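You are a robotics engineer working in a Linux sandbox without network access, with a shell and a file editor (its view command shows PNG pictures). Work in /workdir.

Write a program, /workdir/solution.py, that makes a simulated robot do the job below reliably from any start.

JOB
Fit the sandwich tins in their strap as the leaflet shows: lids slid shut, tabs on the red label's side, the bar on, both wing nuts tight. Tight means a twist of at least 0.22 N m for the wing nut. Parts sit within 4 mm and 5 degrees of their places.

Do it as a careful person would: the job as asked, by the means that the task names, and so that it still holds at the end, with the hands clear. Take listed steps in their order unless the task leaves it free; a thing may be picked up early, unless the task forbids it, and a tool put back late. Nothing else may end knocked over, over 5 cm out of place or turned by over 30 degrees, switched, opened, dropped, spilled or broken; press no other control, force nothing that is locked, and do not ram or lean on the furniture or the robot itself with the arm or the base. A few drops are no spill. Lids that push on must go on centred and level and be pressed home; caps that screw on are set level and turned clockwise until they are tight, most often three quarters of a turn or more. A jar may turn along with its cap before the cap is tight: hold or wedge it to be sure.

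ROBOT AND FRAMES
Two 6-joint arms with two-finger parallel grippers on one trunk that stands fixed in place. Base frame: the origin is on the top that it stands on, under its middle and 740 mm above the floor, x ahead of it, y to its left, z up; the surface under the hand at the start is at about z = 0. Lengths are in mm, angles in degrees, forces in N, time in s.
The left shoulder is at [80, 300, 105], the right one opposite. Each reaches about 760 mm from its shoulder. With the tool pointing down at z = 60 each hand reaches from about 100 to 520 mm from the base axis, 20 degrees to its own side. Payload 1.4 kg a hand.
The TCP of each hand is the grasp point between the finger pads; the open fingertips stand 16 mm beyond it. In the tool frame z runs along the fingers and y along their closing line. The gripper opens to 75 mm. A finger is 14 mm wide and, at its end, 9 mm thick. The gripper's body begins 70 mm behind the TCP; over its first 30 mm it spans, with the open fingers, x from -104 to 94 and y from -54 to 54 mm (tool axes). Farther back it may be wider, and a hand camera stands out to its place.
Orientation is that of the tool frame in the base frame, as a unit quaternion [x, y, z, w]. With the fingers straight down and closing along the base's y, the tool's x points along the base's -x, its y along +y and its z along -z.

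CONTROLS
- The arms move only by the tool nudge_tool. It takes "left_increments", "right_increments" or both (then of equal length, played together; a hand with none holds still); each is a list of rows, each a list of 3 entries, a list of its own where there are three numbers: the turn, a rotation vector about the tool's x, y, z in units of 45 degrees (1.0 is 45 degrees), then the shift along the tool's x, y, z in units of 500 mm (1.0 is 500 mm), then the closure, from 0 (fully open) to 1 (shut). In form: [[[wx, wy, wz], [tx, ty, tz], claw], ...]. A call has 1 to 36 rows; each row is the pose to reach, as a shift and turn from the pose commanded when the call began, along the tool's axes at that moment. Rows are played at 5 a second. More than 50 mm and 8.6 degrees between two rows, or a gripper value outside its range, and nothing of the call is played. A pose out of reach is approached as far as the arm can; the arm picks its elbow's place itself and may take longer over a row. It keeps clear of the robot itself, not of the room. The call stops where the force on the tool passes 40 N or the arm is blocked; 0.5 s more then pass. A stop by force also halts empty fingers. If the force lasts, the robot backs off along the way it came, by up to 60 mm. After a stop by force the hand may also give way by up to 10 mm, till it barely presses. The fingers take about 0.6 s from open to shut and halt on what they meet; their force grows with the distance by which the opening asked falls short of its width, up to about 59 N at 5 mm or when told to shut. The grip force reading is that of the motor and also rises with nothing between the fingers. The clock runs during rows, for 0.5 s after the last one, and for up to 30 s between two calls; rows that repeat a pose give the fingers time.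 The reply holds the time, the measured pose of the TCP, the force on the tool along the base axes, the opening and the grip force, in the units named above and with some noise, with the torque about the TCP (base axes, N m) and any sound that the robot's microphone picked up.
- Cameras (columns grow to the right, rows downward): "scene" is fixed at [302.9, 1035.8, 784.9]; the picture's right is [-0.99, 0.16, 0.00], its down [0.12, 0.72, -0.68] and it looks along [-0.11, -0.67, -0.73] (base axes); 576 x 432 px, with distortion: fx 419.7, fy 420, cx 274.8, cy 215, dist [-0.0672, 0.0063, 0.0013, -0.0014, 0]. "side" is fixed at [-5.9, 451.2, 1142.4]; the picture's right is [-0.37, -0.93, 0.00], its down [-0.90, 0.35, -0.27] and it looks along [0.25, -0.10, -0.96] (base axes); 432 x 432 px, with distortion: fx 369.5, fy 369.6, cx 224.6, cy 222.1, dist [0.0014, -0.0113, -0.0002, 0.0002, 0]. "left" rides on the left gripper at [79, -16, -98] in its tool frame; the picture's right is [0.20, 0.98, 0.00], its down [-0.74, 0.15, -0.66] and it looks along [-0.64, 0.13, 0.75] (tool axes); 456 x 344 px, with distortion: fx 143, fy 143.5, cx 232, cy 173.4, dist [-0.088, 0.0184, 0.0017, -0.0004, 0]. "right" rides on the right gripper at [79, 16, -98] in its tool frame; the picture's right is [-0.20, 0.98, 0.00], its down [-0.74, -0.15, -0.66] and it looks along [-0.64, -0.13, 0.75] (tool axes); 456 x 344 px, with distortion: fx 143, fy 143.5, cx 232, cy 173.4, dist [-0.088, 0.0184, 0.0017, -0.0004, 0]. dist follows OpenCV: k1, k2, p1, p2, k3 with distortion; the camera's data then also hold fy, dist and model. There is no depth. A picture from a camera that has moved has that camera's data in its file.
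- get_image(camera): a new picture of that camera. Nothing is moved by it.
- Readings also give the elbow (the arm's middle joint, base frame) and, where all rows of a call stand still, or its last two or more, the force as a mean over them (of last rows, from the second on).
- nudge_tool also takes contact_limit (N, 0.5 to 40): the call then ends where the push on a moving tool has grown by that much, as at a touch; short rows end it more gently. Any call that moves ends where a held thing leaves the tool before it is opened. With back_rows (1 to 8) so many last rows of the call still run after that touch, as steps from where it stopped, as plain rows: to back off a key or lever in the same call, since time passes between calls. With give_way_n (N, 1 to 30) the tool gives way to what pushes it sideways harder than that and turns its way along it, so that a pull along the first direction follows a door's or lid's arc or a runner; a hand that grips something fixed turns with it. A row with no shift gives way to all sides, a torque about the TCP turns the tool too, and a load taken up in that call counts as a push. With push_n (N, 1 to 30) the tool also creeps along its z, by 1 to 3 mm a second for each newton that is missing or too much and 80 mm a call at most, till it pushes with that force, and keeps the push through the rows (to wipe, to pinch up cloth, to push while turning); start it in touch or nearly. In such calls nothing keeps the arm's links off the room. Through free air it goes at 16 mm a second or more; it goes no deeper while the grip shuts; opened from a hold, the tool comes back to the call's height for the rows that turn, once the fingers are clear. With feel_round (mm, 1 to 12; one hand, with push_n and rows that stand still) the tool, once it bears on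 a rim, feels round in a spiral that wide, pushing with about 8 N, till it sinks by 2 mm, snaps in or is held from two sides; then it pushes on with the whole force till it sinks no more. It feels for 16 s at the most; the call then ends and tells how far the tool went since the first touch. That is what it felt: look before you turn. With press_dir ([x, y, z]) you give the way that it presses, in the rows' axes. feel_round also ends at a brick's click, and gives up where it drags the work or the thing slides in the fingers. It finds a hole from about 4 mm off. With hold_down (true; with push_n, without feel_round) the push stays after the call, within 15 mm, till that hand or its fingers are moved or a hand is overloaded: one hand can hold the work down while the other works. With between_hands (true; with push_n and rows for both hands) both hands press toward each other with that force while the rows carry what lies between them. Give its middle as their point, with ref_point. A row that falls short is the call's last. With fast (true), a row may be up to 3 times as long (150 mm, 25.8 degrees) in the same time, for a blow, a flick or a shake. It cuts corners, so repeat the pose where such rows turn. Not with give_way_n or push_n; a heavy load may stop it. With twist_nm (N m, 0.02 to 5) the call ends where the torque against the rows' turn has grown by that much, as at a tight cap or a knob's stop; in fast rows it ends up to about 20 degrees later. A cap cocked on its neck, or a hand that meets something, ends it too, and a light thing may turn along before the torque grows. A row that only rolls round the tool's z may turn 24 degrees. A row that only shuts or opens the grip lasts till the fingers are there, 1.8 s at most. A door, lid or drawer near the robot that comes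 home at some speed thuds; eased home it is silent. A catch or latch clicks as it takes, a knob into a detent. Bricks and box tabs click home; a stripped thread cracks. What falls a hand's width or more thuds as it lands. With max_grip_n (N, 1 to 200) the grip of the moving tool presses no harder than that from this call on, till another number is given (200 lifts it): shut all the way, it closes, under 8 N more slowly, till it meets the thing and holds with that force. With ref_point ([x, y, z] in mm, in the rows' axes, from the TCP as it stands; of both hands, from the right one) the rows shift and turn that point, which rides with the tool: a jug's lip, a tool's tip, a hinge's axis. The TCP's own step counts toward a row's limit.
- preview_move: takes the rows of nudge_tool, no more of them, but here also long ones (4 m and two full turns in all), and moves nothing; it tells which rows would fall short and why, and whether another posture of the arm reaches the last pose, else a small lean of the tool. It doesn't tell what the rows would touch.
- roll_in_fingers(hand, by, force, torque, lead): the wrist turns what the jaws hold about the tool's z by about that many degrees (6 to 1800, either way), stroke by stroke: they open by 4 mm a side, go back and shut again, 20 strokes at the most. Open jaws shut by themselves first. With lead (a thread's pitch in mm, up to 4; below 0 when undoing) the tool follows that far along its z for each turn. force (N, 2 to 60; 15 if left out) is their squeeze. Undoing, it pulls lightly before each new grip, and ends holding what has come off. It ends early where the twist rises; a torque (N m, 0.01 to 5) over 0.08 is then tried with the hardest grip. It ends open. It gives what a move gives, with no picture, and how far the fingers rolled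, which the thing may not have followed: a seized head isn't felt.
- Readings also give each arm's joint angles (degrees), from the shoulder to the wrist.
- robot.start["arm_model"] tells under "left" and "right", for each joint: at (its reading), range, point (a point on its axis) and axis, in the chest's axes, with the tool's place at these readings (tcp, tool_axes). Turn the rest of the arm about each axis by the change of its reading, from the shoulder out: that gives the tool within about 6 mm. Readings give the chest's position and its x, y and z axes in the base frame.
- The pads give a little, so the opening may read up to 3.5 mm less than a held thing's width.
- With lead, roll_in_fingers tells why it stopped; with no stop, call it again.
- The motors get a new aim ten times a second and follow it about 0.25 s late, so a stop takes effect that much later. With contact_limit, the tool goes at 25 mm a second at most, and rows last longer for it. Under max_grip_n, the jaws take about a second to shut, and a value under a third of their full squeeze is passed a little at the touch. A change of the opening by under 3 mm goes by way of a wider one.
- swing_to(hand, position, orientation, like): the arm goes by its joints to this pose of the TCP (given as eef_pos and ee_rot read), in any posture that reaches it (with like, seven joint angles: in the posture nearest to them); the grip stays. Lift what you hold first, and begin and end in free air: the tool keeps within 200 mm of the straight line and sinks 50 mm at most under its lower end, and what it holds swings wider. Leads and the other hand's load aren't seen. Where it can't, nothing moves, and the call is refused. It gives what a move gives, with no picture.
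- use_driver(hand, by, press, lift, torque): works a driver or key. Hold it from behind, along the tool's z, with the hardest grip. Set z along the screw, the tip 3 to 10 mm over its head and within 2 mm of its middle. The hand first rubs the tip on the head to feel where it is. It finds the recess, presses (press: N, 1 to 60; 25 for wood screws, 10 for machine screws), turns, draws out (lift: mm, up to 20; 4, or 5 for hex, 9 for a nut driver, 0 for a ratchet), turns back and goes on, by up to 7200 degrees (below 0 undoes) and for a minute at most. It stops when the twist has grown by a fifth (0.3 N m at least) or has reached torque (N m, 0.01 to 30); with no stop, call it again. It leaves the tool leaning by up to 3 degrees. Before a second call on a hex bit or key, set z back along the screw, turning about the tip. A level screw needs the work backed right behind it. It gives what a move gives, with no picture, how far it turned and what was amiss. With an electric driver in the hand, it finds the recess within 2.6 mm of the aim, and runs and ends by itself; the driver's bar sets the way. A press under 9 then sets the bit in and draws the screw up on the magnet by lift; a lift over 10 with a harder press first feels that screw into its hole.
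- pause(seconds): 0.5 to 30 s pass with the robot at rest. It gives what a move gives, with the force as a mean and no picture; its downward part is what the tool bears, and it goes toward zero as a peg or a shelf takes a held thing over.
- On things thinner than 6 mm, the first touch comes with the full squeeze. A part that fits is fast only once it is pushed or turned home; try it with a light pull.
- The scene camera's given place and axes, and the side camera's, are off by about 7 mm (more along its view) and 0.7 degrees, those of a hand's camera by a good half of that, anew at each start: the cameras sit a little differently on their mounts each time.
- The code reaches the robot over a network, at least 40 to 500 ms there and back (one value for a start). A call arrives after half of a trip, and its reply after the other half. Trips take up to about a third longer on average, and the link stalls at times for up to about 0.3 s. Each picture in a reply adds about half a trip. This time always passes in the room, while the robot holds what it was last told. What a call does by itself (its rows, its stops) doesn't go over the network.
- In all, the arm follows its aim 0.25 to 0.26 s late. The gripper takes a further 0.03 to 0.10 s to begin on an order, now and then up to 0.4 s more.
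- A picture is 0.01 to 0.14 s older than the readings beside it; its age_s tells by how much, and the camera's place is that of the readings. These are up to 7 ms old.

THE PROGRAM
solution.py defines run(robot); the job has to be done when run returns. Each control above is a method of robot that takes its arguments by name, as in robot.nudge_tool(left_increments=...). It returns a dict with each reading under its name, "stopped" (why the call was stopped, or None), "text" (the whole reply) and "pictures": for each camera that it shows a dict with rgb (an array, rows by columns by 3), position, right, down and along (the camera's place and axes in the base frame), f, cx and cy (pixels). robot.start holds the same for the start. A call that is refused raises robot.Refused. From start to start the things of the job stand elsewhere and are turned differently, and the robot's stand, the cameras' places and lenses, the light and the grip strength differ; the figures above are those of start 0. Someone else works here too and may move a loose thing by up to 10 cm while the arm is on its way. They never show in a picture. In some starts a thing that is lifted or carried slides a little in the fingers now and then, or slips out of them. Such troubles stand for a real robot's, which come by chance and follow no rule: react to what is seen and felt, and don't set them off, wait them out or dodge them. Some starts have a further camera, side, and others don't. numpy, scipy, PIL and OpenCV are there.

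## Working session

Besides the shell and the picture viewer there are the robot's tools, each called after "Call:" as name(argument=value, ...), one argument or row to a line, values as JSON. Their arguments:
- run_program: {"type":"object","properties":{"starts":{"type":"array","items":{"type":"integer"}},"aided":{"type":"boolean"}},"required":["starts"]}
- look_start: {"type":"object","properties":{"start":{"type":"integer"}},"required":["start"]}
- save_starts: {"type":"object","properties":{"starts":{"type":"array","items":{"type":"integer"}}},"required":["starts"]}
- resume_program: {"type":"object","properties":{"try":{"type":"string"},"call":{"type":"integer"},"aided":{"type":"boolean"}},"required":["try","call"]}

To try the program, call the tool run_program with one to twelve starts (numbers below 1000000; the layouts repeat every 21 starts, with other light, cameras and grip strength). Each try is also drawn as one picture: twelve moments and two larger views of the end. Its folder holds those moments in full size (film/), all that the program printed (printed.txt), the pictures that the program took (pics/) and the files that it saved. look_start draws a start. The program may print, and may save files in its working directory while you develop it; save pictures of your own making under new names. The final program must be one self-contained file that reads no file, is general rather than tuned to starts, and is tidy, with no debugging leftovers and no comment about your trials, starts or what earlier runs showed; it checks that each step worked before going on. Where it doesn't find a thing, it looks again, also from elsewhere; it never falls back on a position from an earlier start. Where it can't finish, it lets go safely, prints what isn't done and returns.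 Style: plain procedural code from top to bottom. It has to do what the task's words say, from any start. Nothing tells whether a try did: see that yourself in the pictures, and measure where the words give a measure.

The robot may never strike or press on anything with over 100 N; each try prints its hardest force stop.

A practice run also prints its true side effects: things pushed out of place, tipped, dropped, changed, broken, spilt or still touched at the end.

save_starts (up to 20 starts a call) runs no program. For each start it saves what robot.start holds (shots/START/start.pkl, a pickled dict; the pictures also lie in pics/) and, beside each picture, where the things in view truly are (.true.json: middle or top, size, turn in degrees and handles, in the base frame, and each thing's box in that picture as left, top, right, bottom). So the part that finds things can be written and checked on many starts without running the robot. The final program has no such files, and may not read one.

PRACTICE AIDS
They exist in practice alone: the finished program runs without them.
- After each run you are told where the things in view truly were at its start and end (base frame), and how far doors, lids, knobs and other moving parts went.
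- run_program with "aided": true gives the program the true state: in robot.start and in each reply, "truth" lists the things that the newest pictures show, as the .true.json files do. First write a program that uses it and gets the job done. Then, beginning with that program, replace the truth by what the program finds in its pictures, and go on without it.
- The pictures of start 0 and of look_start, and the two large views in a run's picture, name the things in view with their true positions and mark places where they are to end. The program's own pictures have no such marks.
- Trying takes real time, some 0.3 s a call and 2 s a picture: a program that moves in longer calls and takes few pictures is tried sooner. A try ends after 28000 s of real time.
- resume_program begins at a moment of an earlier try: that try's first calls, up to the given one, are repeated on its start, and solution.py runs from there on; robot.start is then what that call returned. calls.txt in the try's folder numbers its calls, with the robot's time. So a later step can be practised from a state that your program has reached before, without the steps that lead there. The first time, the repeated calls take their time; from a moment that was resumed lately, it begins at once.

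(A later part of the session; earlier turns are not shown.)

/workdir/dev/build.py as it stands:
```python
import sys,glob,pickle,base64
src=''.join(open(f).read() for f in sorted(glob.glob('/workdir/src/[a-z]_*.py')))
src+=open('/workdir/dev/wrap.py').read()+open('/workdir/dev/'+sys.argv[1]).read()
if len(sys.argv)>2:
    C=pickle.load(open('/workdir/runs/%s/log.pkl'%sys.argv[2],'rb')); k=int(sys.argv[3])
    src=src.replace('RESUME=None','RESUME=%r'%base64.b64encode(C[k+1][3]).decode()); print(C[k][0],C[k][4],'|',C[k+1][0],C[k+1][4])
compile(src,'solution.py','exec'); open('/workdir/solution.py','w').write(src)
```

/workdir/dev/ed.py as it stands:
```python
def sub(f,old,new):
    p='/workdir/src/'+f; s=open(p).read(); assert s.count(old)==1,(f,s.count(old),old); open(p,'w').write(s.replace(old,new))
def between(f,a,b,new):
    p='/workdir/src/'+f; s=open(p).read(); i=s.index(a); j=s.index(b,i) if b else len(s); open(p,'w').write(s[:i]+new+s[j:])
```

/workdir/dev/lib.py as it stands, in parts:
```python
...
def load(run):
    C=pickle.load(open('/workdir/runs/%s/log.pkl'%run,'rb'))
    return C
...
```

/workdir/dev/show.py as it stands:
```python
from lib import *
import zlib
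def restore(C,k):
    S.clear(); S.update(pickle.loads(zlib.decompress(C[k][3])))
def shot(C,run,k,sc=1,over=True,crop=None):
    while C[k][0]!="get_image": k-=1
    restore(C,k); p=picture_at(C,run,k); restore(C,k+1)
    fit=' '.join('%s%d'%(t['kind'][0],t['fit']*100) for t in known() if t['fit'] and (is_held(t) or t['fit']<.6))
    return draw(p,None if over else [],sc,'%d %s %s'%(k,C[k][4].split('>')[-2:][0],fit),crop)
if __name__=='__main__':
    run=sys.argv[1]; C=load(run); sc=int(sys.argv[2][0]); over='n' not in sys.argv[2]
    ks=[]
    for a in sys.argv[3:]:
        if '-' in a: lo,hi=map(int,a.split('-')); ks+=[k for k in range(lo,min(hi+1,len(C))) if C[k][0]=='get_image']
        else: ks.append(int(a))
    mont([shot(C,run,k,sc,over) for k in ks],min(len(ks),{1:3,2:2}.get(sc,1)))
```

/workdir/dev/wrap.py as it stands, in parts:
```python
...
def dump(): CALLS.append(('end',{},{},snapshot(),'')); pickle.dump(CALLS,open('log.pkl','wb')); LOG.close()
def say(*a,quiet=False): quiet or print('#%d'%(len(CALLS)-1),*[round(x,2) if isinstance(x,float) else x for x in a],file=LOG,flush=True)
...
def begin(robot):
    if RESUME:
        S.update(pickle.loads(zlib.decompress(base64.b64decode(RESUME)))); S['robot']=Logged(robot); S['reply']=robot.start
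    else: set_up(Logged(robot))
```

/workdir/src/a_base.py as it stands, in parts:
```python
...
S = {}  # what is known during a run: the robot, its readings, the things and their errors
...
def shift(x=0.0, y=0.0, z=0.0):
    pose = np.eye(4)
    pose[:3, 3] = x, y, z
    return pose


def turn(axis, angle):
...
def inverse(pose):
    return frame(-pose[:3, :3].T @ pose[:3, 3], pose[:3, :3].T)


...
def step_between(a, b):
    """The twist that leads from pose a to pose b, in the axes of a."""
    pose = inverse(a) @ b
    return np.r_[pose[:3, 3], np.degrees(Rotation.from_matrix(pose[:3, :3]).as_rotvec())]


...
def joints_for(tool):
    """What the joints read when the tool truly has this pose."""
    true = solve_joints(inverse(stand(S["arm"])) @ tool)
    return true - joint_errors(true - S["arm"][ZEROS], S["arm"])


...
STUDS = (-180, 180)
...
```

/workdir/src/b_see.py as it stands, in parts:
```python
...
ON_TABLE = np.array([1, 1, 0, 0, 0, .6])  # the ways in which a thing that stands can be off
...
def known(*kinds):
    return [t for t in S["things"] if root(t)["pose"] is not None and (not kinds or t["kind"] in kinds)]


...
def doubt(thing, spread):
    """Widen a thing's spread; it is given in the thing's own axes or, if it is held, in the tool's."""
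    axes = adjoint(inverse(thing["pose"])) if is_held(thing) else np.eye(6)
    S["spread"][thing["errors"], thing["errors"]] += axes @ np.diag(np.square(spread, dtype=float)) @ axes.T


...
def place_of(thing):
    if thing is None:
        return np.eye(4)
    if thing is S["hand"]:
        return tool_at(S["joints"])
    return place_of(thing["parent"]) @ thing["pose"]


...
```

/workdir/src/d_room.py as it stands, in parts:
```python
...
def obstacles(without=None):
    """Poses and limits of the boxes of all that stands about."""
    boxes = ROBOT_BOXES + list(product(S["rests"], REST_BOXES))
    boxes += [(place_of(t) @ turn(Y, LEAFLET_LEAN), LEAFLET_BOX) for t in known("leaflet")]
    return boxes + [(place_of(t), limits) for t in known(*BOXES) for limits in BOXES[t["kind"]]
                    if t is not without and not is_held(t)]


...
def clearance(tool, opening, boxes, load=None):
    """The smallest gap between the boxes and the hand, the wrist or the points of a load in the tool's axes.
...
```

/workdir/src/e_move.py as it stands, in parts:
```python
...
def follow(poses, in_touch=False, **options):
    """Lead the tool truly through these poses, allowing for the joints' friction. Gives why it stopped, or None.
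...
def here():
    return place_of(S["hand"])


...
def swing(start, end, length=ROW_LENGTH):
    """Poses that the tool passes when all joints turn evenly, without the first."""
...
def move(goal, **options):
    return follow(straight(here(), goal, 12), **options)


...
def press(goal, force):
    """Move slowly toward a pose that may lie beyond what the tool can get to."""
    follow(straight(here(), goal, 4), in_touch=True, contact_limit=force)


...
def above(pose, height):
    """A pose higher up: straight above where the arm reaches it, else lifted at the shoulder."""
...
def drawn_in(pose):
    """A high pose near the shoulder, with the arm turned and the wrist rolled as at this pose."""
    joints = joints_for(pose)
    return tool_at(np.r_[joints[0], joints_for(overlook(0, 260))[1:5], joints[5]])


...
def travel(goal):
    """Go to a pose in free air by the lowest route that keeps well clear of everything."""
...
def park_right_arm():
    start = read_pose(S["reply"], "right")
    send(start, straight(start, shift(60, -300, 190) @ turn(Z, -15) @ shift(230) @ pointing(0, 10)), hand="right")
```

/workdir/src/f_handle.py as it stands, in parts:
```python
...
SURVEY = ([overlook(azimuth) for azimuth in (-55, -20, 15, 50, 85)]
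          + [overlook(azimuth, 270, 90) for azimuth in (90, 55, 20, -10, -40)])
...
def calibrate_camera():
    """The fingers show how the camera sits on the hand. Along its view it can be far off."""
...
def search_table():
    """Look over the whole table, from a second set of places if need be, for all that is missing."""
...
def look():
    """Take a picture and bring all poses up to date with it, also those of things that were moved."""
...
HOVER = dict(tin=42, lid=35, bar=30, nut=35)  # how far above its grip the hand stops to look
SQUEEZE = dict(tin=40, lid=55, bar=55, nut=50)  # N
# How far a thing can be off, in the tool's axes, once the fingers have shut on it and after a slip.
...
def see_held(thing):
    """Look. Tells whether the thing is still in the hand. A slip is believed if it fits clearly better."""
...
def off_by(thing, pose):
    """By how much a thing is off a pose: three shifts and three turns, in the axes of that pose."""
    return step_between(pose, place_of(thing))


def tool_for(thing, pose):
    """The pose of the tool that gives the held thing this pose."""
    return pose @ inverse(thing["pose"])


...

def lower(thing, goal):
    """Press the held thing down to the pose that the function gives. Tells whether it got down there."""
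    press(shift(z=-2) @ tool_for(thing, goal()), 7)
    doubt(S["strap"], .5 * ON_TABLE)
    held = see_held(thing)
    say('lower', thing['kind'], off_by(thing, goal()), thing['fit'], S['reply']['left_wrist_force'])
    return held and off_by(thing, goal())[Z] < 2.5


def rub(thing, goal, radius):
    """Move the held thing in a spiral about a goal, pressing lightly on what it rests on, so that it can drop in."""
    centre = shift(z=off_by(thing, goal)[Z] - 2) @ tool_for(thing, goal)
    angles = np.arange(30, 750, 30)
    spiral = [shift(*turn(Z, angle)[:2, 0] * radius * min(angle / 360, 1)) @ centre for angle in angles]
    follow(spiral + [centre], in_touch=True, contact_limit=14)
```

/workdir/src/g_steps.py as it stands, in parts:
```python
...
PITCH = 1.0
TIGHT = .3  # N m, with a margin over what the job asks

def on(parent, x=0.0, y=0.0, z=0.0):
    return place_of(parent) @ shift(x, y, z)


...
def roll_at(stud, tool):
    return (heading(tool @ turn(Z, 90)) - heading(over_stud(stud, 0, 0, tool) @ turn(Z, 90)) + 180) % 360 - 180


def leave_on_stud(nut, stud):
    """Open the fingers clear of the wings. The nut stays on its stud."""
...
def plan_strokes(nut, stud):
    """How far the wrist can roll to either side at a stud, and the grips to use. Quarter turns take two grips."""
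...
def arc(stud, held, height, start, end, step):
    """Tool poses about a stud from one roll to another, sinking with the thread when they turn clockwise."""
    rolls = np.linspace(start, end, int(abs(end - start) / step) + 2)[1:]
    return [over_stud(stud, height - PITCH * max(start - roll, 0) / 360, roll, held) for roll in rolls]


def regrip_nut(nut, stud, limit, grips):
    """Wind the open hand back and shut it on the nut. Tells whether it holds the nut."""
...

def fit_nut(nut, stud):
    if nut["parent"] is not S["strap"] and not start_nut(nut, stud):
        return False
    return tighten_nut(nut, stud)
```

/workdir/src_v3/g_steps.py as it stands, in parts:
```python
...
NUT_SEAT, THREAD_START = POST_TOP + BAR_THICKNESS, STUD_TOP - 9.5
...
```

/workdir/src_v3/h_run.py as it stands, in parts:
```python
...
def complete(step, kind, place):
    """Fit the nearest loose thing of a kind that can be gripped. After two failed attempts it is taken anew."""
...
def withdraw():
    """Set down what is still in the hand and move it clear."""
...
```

View /workdir/view/a.png

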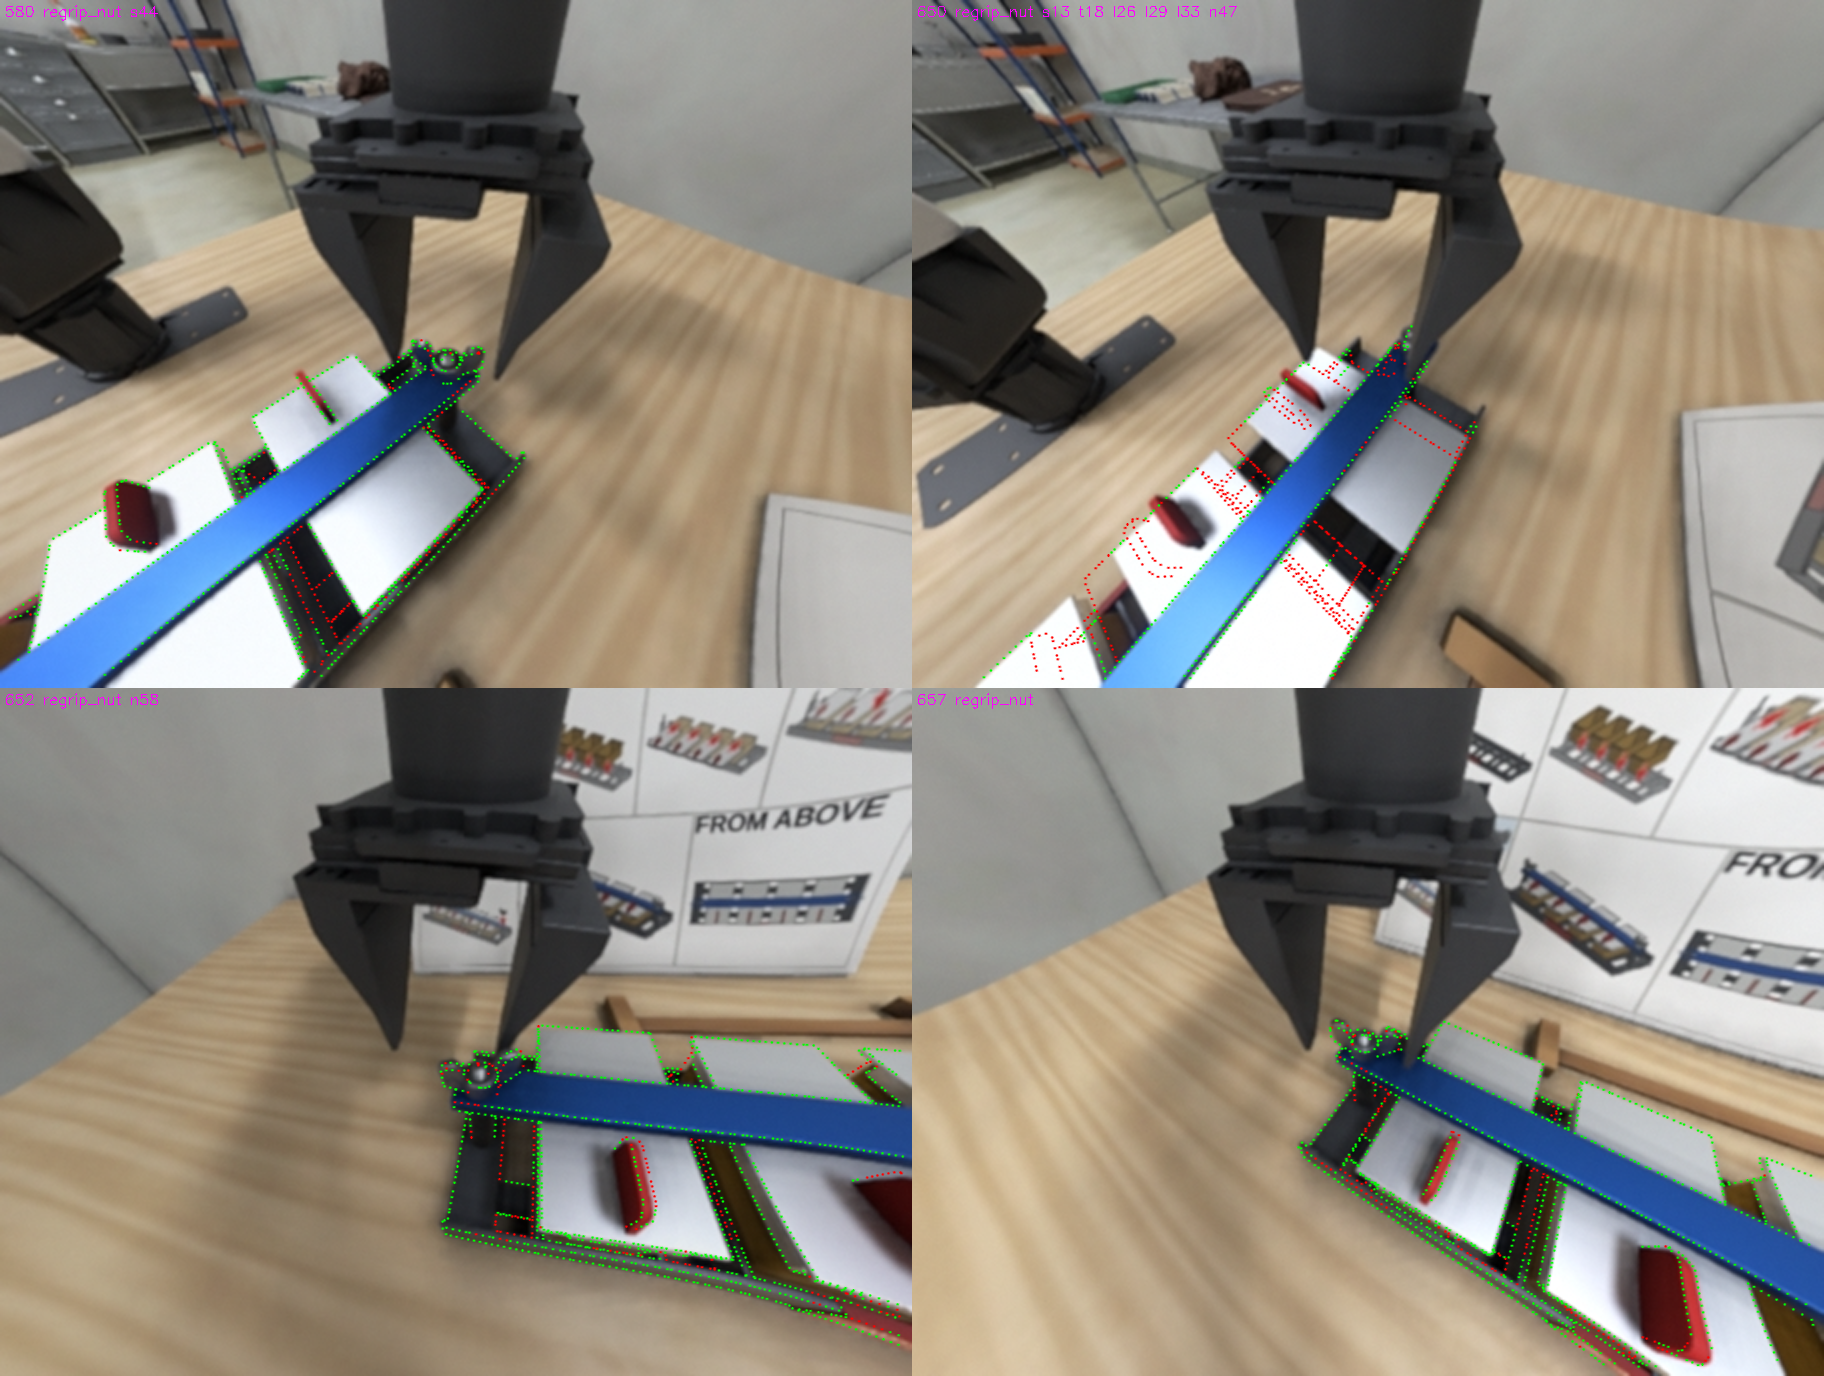

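```bash
cd /workdir; cat > dev/y9.py <<'E'
# practice: bar and nuts only; find out how much twist the grip can pass on
def tighten_nut(nut, stud):
    limit, grips = plan_strokes(nut, stud)
    running = []; rounds=0
    for _ in range(24):
        SQUEEZE['nut']=50 if stud<0 else 200
        if not any(regrip_nut(nut, stud, limit, grips) for _ in range(3)):
            break
        held, height = S["hold"]["held"], place_of(nut)[2, 3] - .8
        resists = rounds or follow(arc(stud, held, height, roll_at(stud, here()), -limit, 6), twist_nm=.2)
        if not resists:
            running.append(S["reply"]["left_wrist_torque"][Z])
        else:
            axis, tool, twists, rolls = shift(*on(S["strap"], y=stud)[:2, 3]), here(), [0], [roll_at(stud,here())]
            for angle in np.arange(4, 46, 3):
                follow([axis @ turn(Z, -angle) @ inverse(axis) @ tool] * 3, in_touch=True)
                twists.append(S["reply"]["left_wrist_torque"][Z] - np.median(running)); rolls.append(roll_at(stud,here()))
                if twists[-1] < max(twists) - .07 or twists[-1]>.55: break
            say('WRING',SQUEEZE['nut'],S['reply']['left_grasp_force'],S['reply']['left_wrist_force'],' '.join('%.0f:%.2f'%x for x in zip(rolls,twists)))
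            rounds+=1
        leave_on_stud(nut, stud)
        if rounds==3: break
    SQUEEZE['nut']=50
    move(above(here(), HOVER["nut"])); look(); say('tight', step_between(np.eye(4), nut['pose']), nut['fit'])
    return True
def run(robot):
    begin(robot)
    try:
        park_right_arm(); travel(SURVEY[0]); calibrate_camera(); search_table()
        S["rests"] = [place_of(bar) for bar in known("bar")]
        complete(lay_bar, "bar", S["strap"])
        for stud in STUDS: complete(fit_nut, "nut", stud)
        withdraw()
    finally: dump()
E
python dev/build.py y9.py
```

```text
(no output)
```

Call:
run_program(
  starts=[115,122],
)

```text
start 115: the program ran to its end; ended at 733 s after 327 calls; force stops 0; side effects: none; picture: runs/023_start115/film.png
truly, at the start (base frame, mm): tin strap middle [299.0, 281.0, 39.0], turned -91.0 degrees; sandwich tin middle [217.0, 545.0, 24.0], turned -90.0 degrees; sliding lid middle [179.0, -2.0, 13.0], turned -90.0 degrees; sandwich tin middle [265.0, 656.0, 24.0], turned -100.0 degrees; sliding lid middle [180.0, -123.0, 13.0], turned -84.0 degrees; sandwich tin middle [348.0, 523.0, 24.0], turned -94.0 degrees; sliding lid middle [411.0, 0.0, 13.0], turned -84.0 degrees; sandwich tin middle [476.0, 631.0, 24.0], turned -92.0 degrees; sliding lid middle [385.0, -137.0, 13.0], turned -85.0 degrees; locking bar middle [420.0, 260.0, 18.0], turned -87.0 degrees; wing nut middle [158.0, 386.0, 11.0], turned -117.0 degrees; wing nut middle [173.0, 186.0, 11.0], turned -79.0 degrees; bar rest middle [420.0, 260.0, 7.0], turned -87.0 degrees; tin strap leaflet middle [583.0, 359.0, 133.0], turned -87.0 degrees
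truly, at the end (base frame, mm): tin strap middle [297.0, 280.0, 39.0], turned -91.0 degrees; sandwich tin middle [217.0, 545.0, 24.0], turned -90.0 degrees; sliding lid middle [179.0, -2.0, 13.0], turned -90.0 degrees; sandwich tin middle [265.0, 656.0, 24.0], turned -100.0 degrees; sliding lid middle [180.0, -123.0, 13.0], turned -84.0 degrees; sandwich tin middle [414.0, 562.0, 24.0], turned -97.0 degrees; sliding lid middle [411.0, 0.0, 13.0], turned -84.0 degrees; sandwich tin middle [476.0, 631.0, 24.0], turned -92.0 degrees; sliding lid middle [385.0, -137.0, 13.0], turned -85.0 degrees; locking bar middle [297.0, 280.0, 57.0], turned -92.0 degrees; wing nut middle [293.0, 100.0, 72.0], turned -169.0 degrees; wing nut middle [301.0, 460.0, 72.0], turned -100.0 degrees; bar rest middle [420.0, 260.0, 7.0], turned -87.0 degrees; tin strap leaflet middle [583.0, 359.0, 133.0], turned -87.0 degrees

start 122: the program ran to its end; ended at 739 s after 347 calls; force stops 0; side effects: none; picture: runs/023_start122/film.png
truly, at the start (base frame, mm): tin strap middle [307.0, 272.0, 39.0], turned -94.0 degrees; sandwich tin middle [245.0, 546.0, 24.0], turned -98.0 degrees; sliding lid middle [214.0, 4.0, 13.0], turned -101.0 degrees; sandwich tin middle [268.0, 656.0, 24.0], turned -106.0 degrees; sliding lid middle [237.0, -129.0, 13.0], turned -79.0 degrees; sandwich tin middle [369.0, 529.0, 24.0], turned -90.0 degrees; sliding lid middle [458.0, -6.0, 13.0], turned -84.0 degrees; sandwich tin middle [536.0, 624.0, 24.0], turned -113.0 degrees; sliding lid middle [484.0, -104.0, 13.0], turned -92.0 degrees; locking bar middle [422.0, 250.0, 18.0], turned -89.0 degrees; wing nut middle [160.0, 492.0, 11.0], turned -104.0 degrees; wing nut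 middle [87.0, 137.0, 11.0], turned -58.0 degrees; bar rest middle [422.0, 250.0, 7.0], turned -89.0 degrees; tin strap leaflet middle [581.0, 292.0, 133.0], turned -88.0 degrees
truly, at the end (base frame, mm): tin strap middle [305.0, 272.0, 39.0], turned -94.0 degrees; sandwich tin middle [245.0, 546.0, 24.0], turned -98.0 degrees; sliding lid middle [214.0, 4.0, 13.0], turned -101.0 degrees; sandwich tin middle [268.0, 656.0, 24.0], turned -106.0 degrees; sliding lid middle [237.0, -129.0, 13.0], turned -79.0 degrees; sandwich tin middle [369.0, 529.0, 24.0], turned -90.0 degrees; sliding lid middle [458.0, -6.0, 13.0], turned -84.0 degrees; sandwich tin middle [536.0, 624.0, 24.0], turned -113.0 degrees; sliding lid middle [484.0, -104.0, 13.0], turned -92.0 degrees; locking bar middle [305.0, 272.0, 57.0], turned -95.0 degrees; wing nut middle [319.0, 452.0, 72.0], turned 72.0 degrees; wing nut middle [291.0, 93.0, 72.0], turned 3.0 degrees; bar rest middle [422.0, 250.0, 7.0], turned -89.0 degrees; tin strap leaflet middle [581.0, 292.0, 133.0], turned -88.0 degrees
```

```bash
cd /workdir/runs; for r in 023_*; do echo "== $r"; grep -E -B1 "WRING|tight |heard" $r/log.txt | grep -v '  ! [a-z_>]*$\|^--' | cut -c1-260; done
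```

```text
== 023_start115
#160   ! fit_nut>tighten_nut stopped in row 21 (left hand): the torque grew by the amount asked; the commanded pose is now the measured one
#167 WRING 50 45.0 [-1.0, 0.9, -0.6] -27:0.00 -28:0.15 -31:0.16 -34:0.29 -36:0.23 -39:0.28 -42:0.33 -46:0.23
#170 regrip 35 -40.97 [   0.1 -180.2   61.1   -0.1    0.3  -79.2] 0.66
#175 WRING 50 45.0 [1.5, -1.0, 0.3] -40:0.00 -42:0.25 -44:0.30 -48:0.20
#178 regrip 35 -42.07 [   0.1 -180.1   61.5   -0.2    0.3  -80.2] 0.63
#183 WRING 50 44.8 [0.3, -1.0, 0.5] -42:0.00 -44:0.30 -47:0.26 -50:0.21
#186 tight [   0.1 -180.    61.2   -0.1    0.1  -82.9] 0.61
#290   ! fit_nut>tighten_nut stopped in row 21 (left hand): the torque grew by the amount asked; the commanded pose is now the measured one
#301 WRING 200 56.6 [0.8, 1.5, 1.7] -22:0.00 -24:0.13 -27:0.22 -29:0.25 -32:0.29 -35:0.32 -38:0.35 -41:0.33 -43:0.36 -46:0.41 -50:0.39 -53:0.30
#304 regrip 35 -50.47 [  0.  180.3  61.3  -0.3  -0.1 -15.1] 0.59
#309 WRING 200 56.0 [1.8, 0.3, 1.5] -50:0.00 -52:0.27 -55:0.28 -58:0.13
#312 regrip 35 -52.81 [  0.1 180.3  61.6  -0.4   0.1 -17.5] 0.63
#317 WRING 200 57.7 [-0.2, 0.4, -0.1] -53:0.00 -55:0.19 -59:0.12 -62:0.03
#320 tight [  0.  180.   61.9   0.    0.  -27.1] 0.46
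== 023_start122
#165   ! fit_nut>tighten_nut stopped in row 19 (left hand): the torque grew by the amount asked; the commanded pose is now the measured one
#175 WRING 50 50.7 [-0.6, 2.3, -0.3] -21:0.00 -23:0.13 -25:0.20 -28:0.19 -31:0.27 -34:0.28 -37:0.30 -39:0.29 -42:0.36 -45:0.42 -49:0.22
#178 regrip 35 -38.43 [   0.1 -180.2   60.7   -0.1    0.4  -76.1] 0.69
#185 WRING 50 50.7 [0.2, -1.4, -0.8] -38:0.00 -40:0.36 -42:0.45 -45:0.49 -48:0.48 -51:0.40
#188 regrip 35 -44.79 [  -0.1 -180.    60.9   -0.     0.2  -82.5] 0.72
#194 WRING 50 50.7 [-0.4, -1.0, -1.1] -45:0.00 -46:0.37 -48:0.47 -52:0.48 -55:0.34
#197 tight [   0.  -180.    61.1   -0.     0.3  -86.6] 0.7
#302   ! fit_nut>tighten_nut stopped in row 20 (left hand): the torque grew by the amount asked; the commanded pose is now the measured one
#315 WRING 200 51.0 [1.4, 1.6, 1.0] -19:0.00 -20:0.10 -23:0.18 -26:0.23 -29:0.24 -31:0.32 -34:0.34 -37:0.38 -40:0.38 -42:0.42 -45:0.42 -48:0.45 -51:0.49 -55:0.41
#318 regrip 35 -49.89 [  0.  180.2  60.5  -0.2   0.  -14.6] 0.75
#324 WRING 200 51.0 [0.9, 0.7, 2.1] -49:0.00 -51:0.40 -53:0.40 -57:0.35 -60:0.24
#327 regrip 35 -53.61 [  0.2 180.2  60.7  -0.2   0.2 -18.4] 0.71
#333 WRING 200 48.9 [0.6, 1.3, 0.6] -53:0.00 -55:0.34 -57:0.36 -61:0.30 -65:0.20
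#336 tight [  0.1 180.2  60.7  -0.3   0.1 -20.8] 0.65
```

```bash
cd /workdir/runs; L(){ echo "== $1"; awk -v a=$2 -v b=$3 '{n=substr($1,2)+0} n>=a&&n<=b' 022_start$1/log.txt | grep -v "preview every\|^#[0-9]*   ! [a-z_>]*$" | sed 's/np.float64//g; s/array//' | cut -c1-150; }; L 119 205 232; L 119 362 375; L 123 85 100; L 125 36 52; L 123 340 362; cd ../dev; python - <<'E'
from lib import *
import collections
C=load('022_start124'); c=collections.Counter('>'.join(x[4].split('>')[1:4]) for x in C); print(c.most_common(12))
E
```

```text
== 119
#206 grip lid [ 0.4  0.1 -0.3 -0.1  0.1  0.1] 0.75 [0.0, -2.4, 4.1]
#209 held 60.7 [ 0.6 -0.1 -0.1 -0.1  0.2 -0.2] 0.78
#209 carry lid 24 11 [22, 22, 22, 22, 22, 22, 22, 22, 31, 75, 75, 75, 60]
#219   ! slide>press stopped in row
#220 lid [-92.8  -0.4  -0.1  -0.2  -0.3   0. ] 0.79 0.83 [0.0, 0.5, 2.8]
#221   ! slide>press stopped in row
#222 lid [-79.   -1.   -0.1  -0.3  -0.3  -0. ] 0.78 0.84 [0.4, 0.4, 2.2]
#223   ! slide>press stopped in row
#224 lid [-71.5  -0.9  -0.1  -0.4  -0.3  -0.1] 0.81 0.84 [1.1, -0.8, 1.9]
#226 AGAIN lid
#226 NO LOW PATH 2.2
== 119
#362 held 13.2 [-0.  -0.   0.   0.2  0.   0.4] 0.72
#362 carry nut 9 3 [23, 22, 22, 22, 23]
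#366   ! set_down>press stopped in row
#369 plan nut 250 [(0, 35, 0, False)]
#370 ROUTE -13.0 [(12.468372625580328), (7.11049439385397)]
== 123
#86 grip tin [-0.1 -0.9  0.5  0.2 -0.1 -0.1] 0.77 [0.5, 0.4, -0.4]
#89 held 55.4 [ 0.3 -0.1 -0.9  0.1 -0.1 -0.1] 0.75
#89 carry tin 20 10 [25, 22, 22, 22, 22, 22, 33, 33, 33, 33, 36]
#96   ! lower>press stopped in row
#97 SLIP? tin 0.38 0.85 [ -0.4   0.1   0.4  -0.  -14.2   0. ]
#97 lower tin [-9.3 -0.  12.3  0.1 13.6  0.4] 0.85 [-1.7, 0.5, -0.3]
#98 AGAIN tin
#98 NO LOW PATH 0.84
== 125
#36 grip tin [-0.1  0.1 -0.3 -0.  -0.   0. ] 0.7 [0.2, -0.7, 0.7]
#39 held 55.1 [ 1.1 -0.1 -0.1  0.1 -0.4 -0.1] 0.66
#39 carry tin 24 10 [23, 22, 22, 22, 33, 33, 33, 33, 33, 33, 33, 33, 36]
#48   ! lower>press stopped in row
#49 lower tin [ 0.7  0.5 12.5 -0.2 -0.3  0.3] 0.78 [0.1, 0.4, -2.1]
#50 AGAIN tin
#50 NO LOW PATH 0.54
== 123
#340 lower bar [-0.1  1.   1.2  0.4 -0.2  0. ] 0.85 [-1.9, -0.6, 0.9]
#343 left bar [ 0.2  0.  52.5  0.1 -0.  -0.1] 0.86
#343 preview left hand would fall short: row 6 (row 6: the arm would meet the robot's body; short by 21.0 mm and 
#343 preview left hand would fall short: row 6 (row 6: the arm would meet the robot's body; short by 32.0 mm and 
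#343 preview left hand would fall short: row 6 (row 6: the arm would meet the robot's body; short by 21.0 mm and 
#343 preview left hand would fall short: row 6 (row 6: the arm would meet the robot's body; short by 32.0 mm and 
#343 plan nut 121 [(32, 35, 10, False)]
#347   ! grasp>move left hand out of reach, approached as far as the arm can: row 1 (row 1: the arm would meet the robot's body; short by 8.0 mm and 1
#348   ! grasp>ease left hand out of reach, approached as far as the arm can: row 1 (row 1: the arm would meet the robot's body; short by 4.0 mm and 0
#350   ! grasp>ease left hand out of reach, approached as far as the arm can: row 1 (row 1: the arm would meet the robot's body; short by 3.0 mm and 0
#352   ! grasp>ease left hand out of reach, approached as far as the arm can: row 2 (row 2: the arm would meet the robot's body; short by 4.0 mm and 0
#354   ! grasp>ease left hand out of reach, approached as far as the arm can: row 3 (row 3: the arm would meet the robot's body; short by 6.0 mm and 0
#356   ! grasp>ease left hand out of reach, approached as far as the arm can: row 2 (row 2: the arm would meet the robot's body; short by 6.0 mm and 0
#358   ! grasp>ease left hand out of reach, approached as far as the arm can: row 2 (row 2: the arm would meet the robot's body; short by 4.0 mm and 0
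#359 grip nut [  1.8   1.5 -22.9  -0.1  -0.3   0.7] 0.76 [0.7, -0.6, -0.5]
#360   ! grasp>move left hand out of reach, approached as far as the arm can: row 1 (row 1: the arm would meet the robot's body; short by 8.0 mm and 0
#361 preview left hand would fall short: row 5, 6 (row 5: the arm would meet the robot's body; short by 8.0 mm an
#361 preview left hand would fall short: row 5, 6 (row 5: the arm would meet the robot's body; short by 5.0 mm an
#361 preview left hand would fall short: row 5, 6 (row 5: the arm would meet the robot's body; short by 11.0 mm a
#361 preview left hand would fall short: row 5, 6 (row 5: the arm would meet the robot's body; short by 8.0 mm an
#361 preview left hand would fall short: row 5, 6 (row 5: the arm would meet the robot's body; short by 5.0 mm an
#361 preview left hand would fall short: row 5, 6 (row 5: the arm would meet the robot's body; short by 11.0 mm a
#361 preview left hand would fall short: row 6 (row 6: the arm would meet the robot's body; short by 28.0 mm and 
#361 preview left hand would fall short: row 6 (row 6: the arm would meet the robot's body; short by 31.0 mm and 
#361 preview left hand would fall short: row 6 (row 6: the arm would meet the robot's body; short by 28.0 mm and 
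#361 preview left hand would fall short: row 6 (row 6: the arm would meet the robot's body; short by 21.0 mm and 
#361 preview left hand would fall short: row 6 (row 6: the arm would meet the robot's body; short by 32.0 mm and 
#361 preview left hand would fall short: row 6 (row 6: the arm would meet the robot's body; short by 21.0 mm and 
#361 preview left hand would fall short: row 6 (row 6: the arm would meet the robot's body; short by 32.0 mm and 
#361 preview left hand would fall short: row 6 (row 6: the arm would meet the robot's body; short by 21.0 mm and 
#361 preview left hand would fall short: row 6 (row 6: the arm would meet the robot's body; short by 32.0 mm and 
#361 preview left hand would fall short: row 6 (row 6: the arm would meet the robot's body; short by 21.0 mm and 
#361 preview left hand would fall short: row 6 (row 6: the arm would meet the robot's body; short by 32.0 mm and 
#361 plan nut 121 [(94, 14.8, 65, True)]
[('slide_lid>start_lid>bring', 126), ('fit_nut>tighten_nut>regrip_nut', 104), ('fit_nut>tighten_nut', 56), ('seat_tin>bring>fetch', 52), ('fit_nut>start_nut>bring', 32), ('fit_nut>tighten_nut>leave_on_stud', 26), ('slide_lid>start_lid>home_in', 21), ('pictures_from', 19), ('lay_bar>bring>fetch', 17), ('slide_lid>start_lid>slide', 16), ('seat_tin>home_in>see_held', 12), ('slide_lid>slide>press', 12)]
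```

```bash
cd /workdir/dev; cat > t28.py <<'E'
from show import *
run=sys.argv[1]; C=load(run); k=int(sys.argv[2])
while 'travel' not in C[k][4]: k+=1
restore(C,k); start=here(); j=k
while 'travel' in C[j][4]: j+=1
boxes=obstacles(); w=S['width']; restore(C,j); goal=here(); restore(C,k)
print(joints_for(start),joints_for(goal),start[:3,3],goal[:3,3],'w',w)
routes = [[start, goal]] + [[start, above(start, h), above(goal, h), goal] for h in (25, 55, 90)]
for h in (30, 70): routes.append([start, above(start, h), drawn_in(start), drawn_in(goal), above(goal, h), goal])
for r in routes: print([round(min(clearance(p,w,boxes) for p in swing(a,b,14))) for a,b in zip(r,r[1:])])
E
python t28.py 022_start119 370; python t28.py 022_start122 272
```

```text
[ 48.44  -6.14 137.39  49.52  59.59  88.1 ] [ 72.83   4.38 115.35  60.33  90.32  37.91] [106.4   57.8   57.15] [104.09  52.69  56.47] w 48.5
[-4]
[27, -4, 10]
[25, -4, 10]
[26, -4, 10]
[25, 46, -7, 10, 10]
[26, 47, -7, 12, 10]
[ 48.46  58.8   39.8   49.61 117.37  39.83] [-46.58 -38.98 144.7   45.55  62.02 -42.2 ] [ 486.31 -107.14   44.01] [226.31 398.97  80.18] w 60.4
[-31]
[56, -23, 8]
[57, -14, 8]
[55, -2, 8]
[54, 71, 81, 8, 8]
[57, 74, 81, 24, 8]
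```

```bash
cd /workdir/dev; cat > /tmp/e2.py <<'E'
import sys; sys.path.insert(0,'/workdir/dev')
from ed import *
between('g_steps.py','def tighten_nut(nut, stud):','def fit_nut(','''def wring_nut(stud, limit, friction):
    """Turn the held nut on in small steps until it is tight or the grip begins to give. Gives the most twist read."""
    axis, tool, twists = shift(*on(S["strap"], y=stud)[:2, 3]), here(), [0.0]
    for angle in np.arange(4, min(roll_at(stud, tool) + limit + 10, 29), 3):
        follow([axis @ turn(Z, -angle) @ inverse(axis) @ tool] * 4, in_touch=True)
        twists.append(S["reply"]["left_wrist_torque"][Z] - friction)
        if not max(twists) - .07 < twists[-1] < TWIST_AIM:
            break
    say('wring', roll_at(stud, tool), S['reply']['left_grasp_force'], np.array(twists) * 100)
    return max(twists)


def tighten_nut(nut, stud):
    """Turn a nut stroke by stroke until it resists, then wring it. Tells whether it is tight and down on the bar."""
    limit, grips = plan_strokes(nut, stud)
    running, tight = [], False
    for _ in range(int(12 * 180 / limit)):
        if tight or not any(regrip_nut(nut, stud, limit, grips) for _ in range(3)):
            break
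        stroke = arc(stud, S["hold"]["held"], place_of(nut)[2, 3] - .8, roll_at(stud, here()), -limit, 6)
        if follow(stroke, twist_nm=.2):
            tight = wring_nut(stud, limit, np.median(running or [.1])) > TIGHT
        else:
            running.append(S["reply"]["left_wrist_torque"][Z])
        leave_on_stud(nut, stud)
    move(above(here(), HOVER["nut"]))
    look()
    say('tight', tight, len(running), step_between(np.eye(4), nut['pose']), nut['fit'])
    return tight and place_of(nut)[2, 3] < NUT_SEAT + 3


''')
sub('g_steps.py','TIGHT = .3  # N m, with a margin over what the job asks','TIGHT, TWIST_AIM = .28, .33  # N m; both leave a margin over what the job asks, for the noise of the reading')
sub('f_handle.py','bar=55, nut=50)','bar=55, nut=65)')
between('f_handle.py','def lower(thing, goal):','def rub(','''def lower(thing, goal):
    """Press the held thing down to the pose that the function gives. Tells whether it got down there."""
    for _ in range(2):
        press(shift(z=-2) @ tool_for(thing, goal()), 7)
        doubt(S["strap"], .5 * ON_TABLE)
        held, off = see_held(thing), off_by(thing, goal())
        say('lower', thing['kind'], off, thing['fit'], S['reply']['left_wrist_force'])
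        if not held or off[Z] < 2.5 or np.abs(np.delete(off, Z)).max() > 2:
            break
    return held and off[Z] < 2.5


''')
E
python /tmp/e2.py; cd ..; python dev/build.py y4.py
```

```text
(no output)
```

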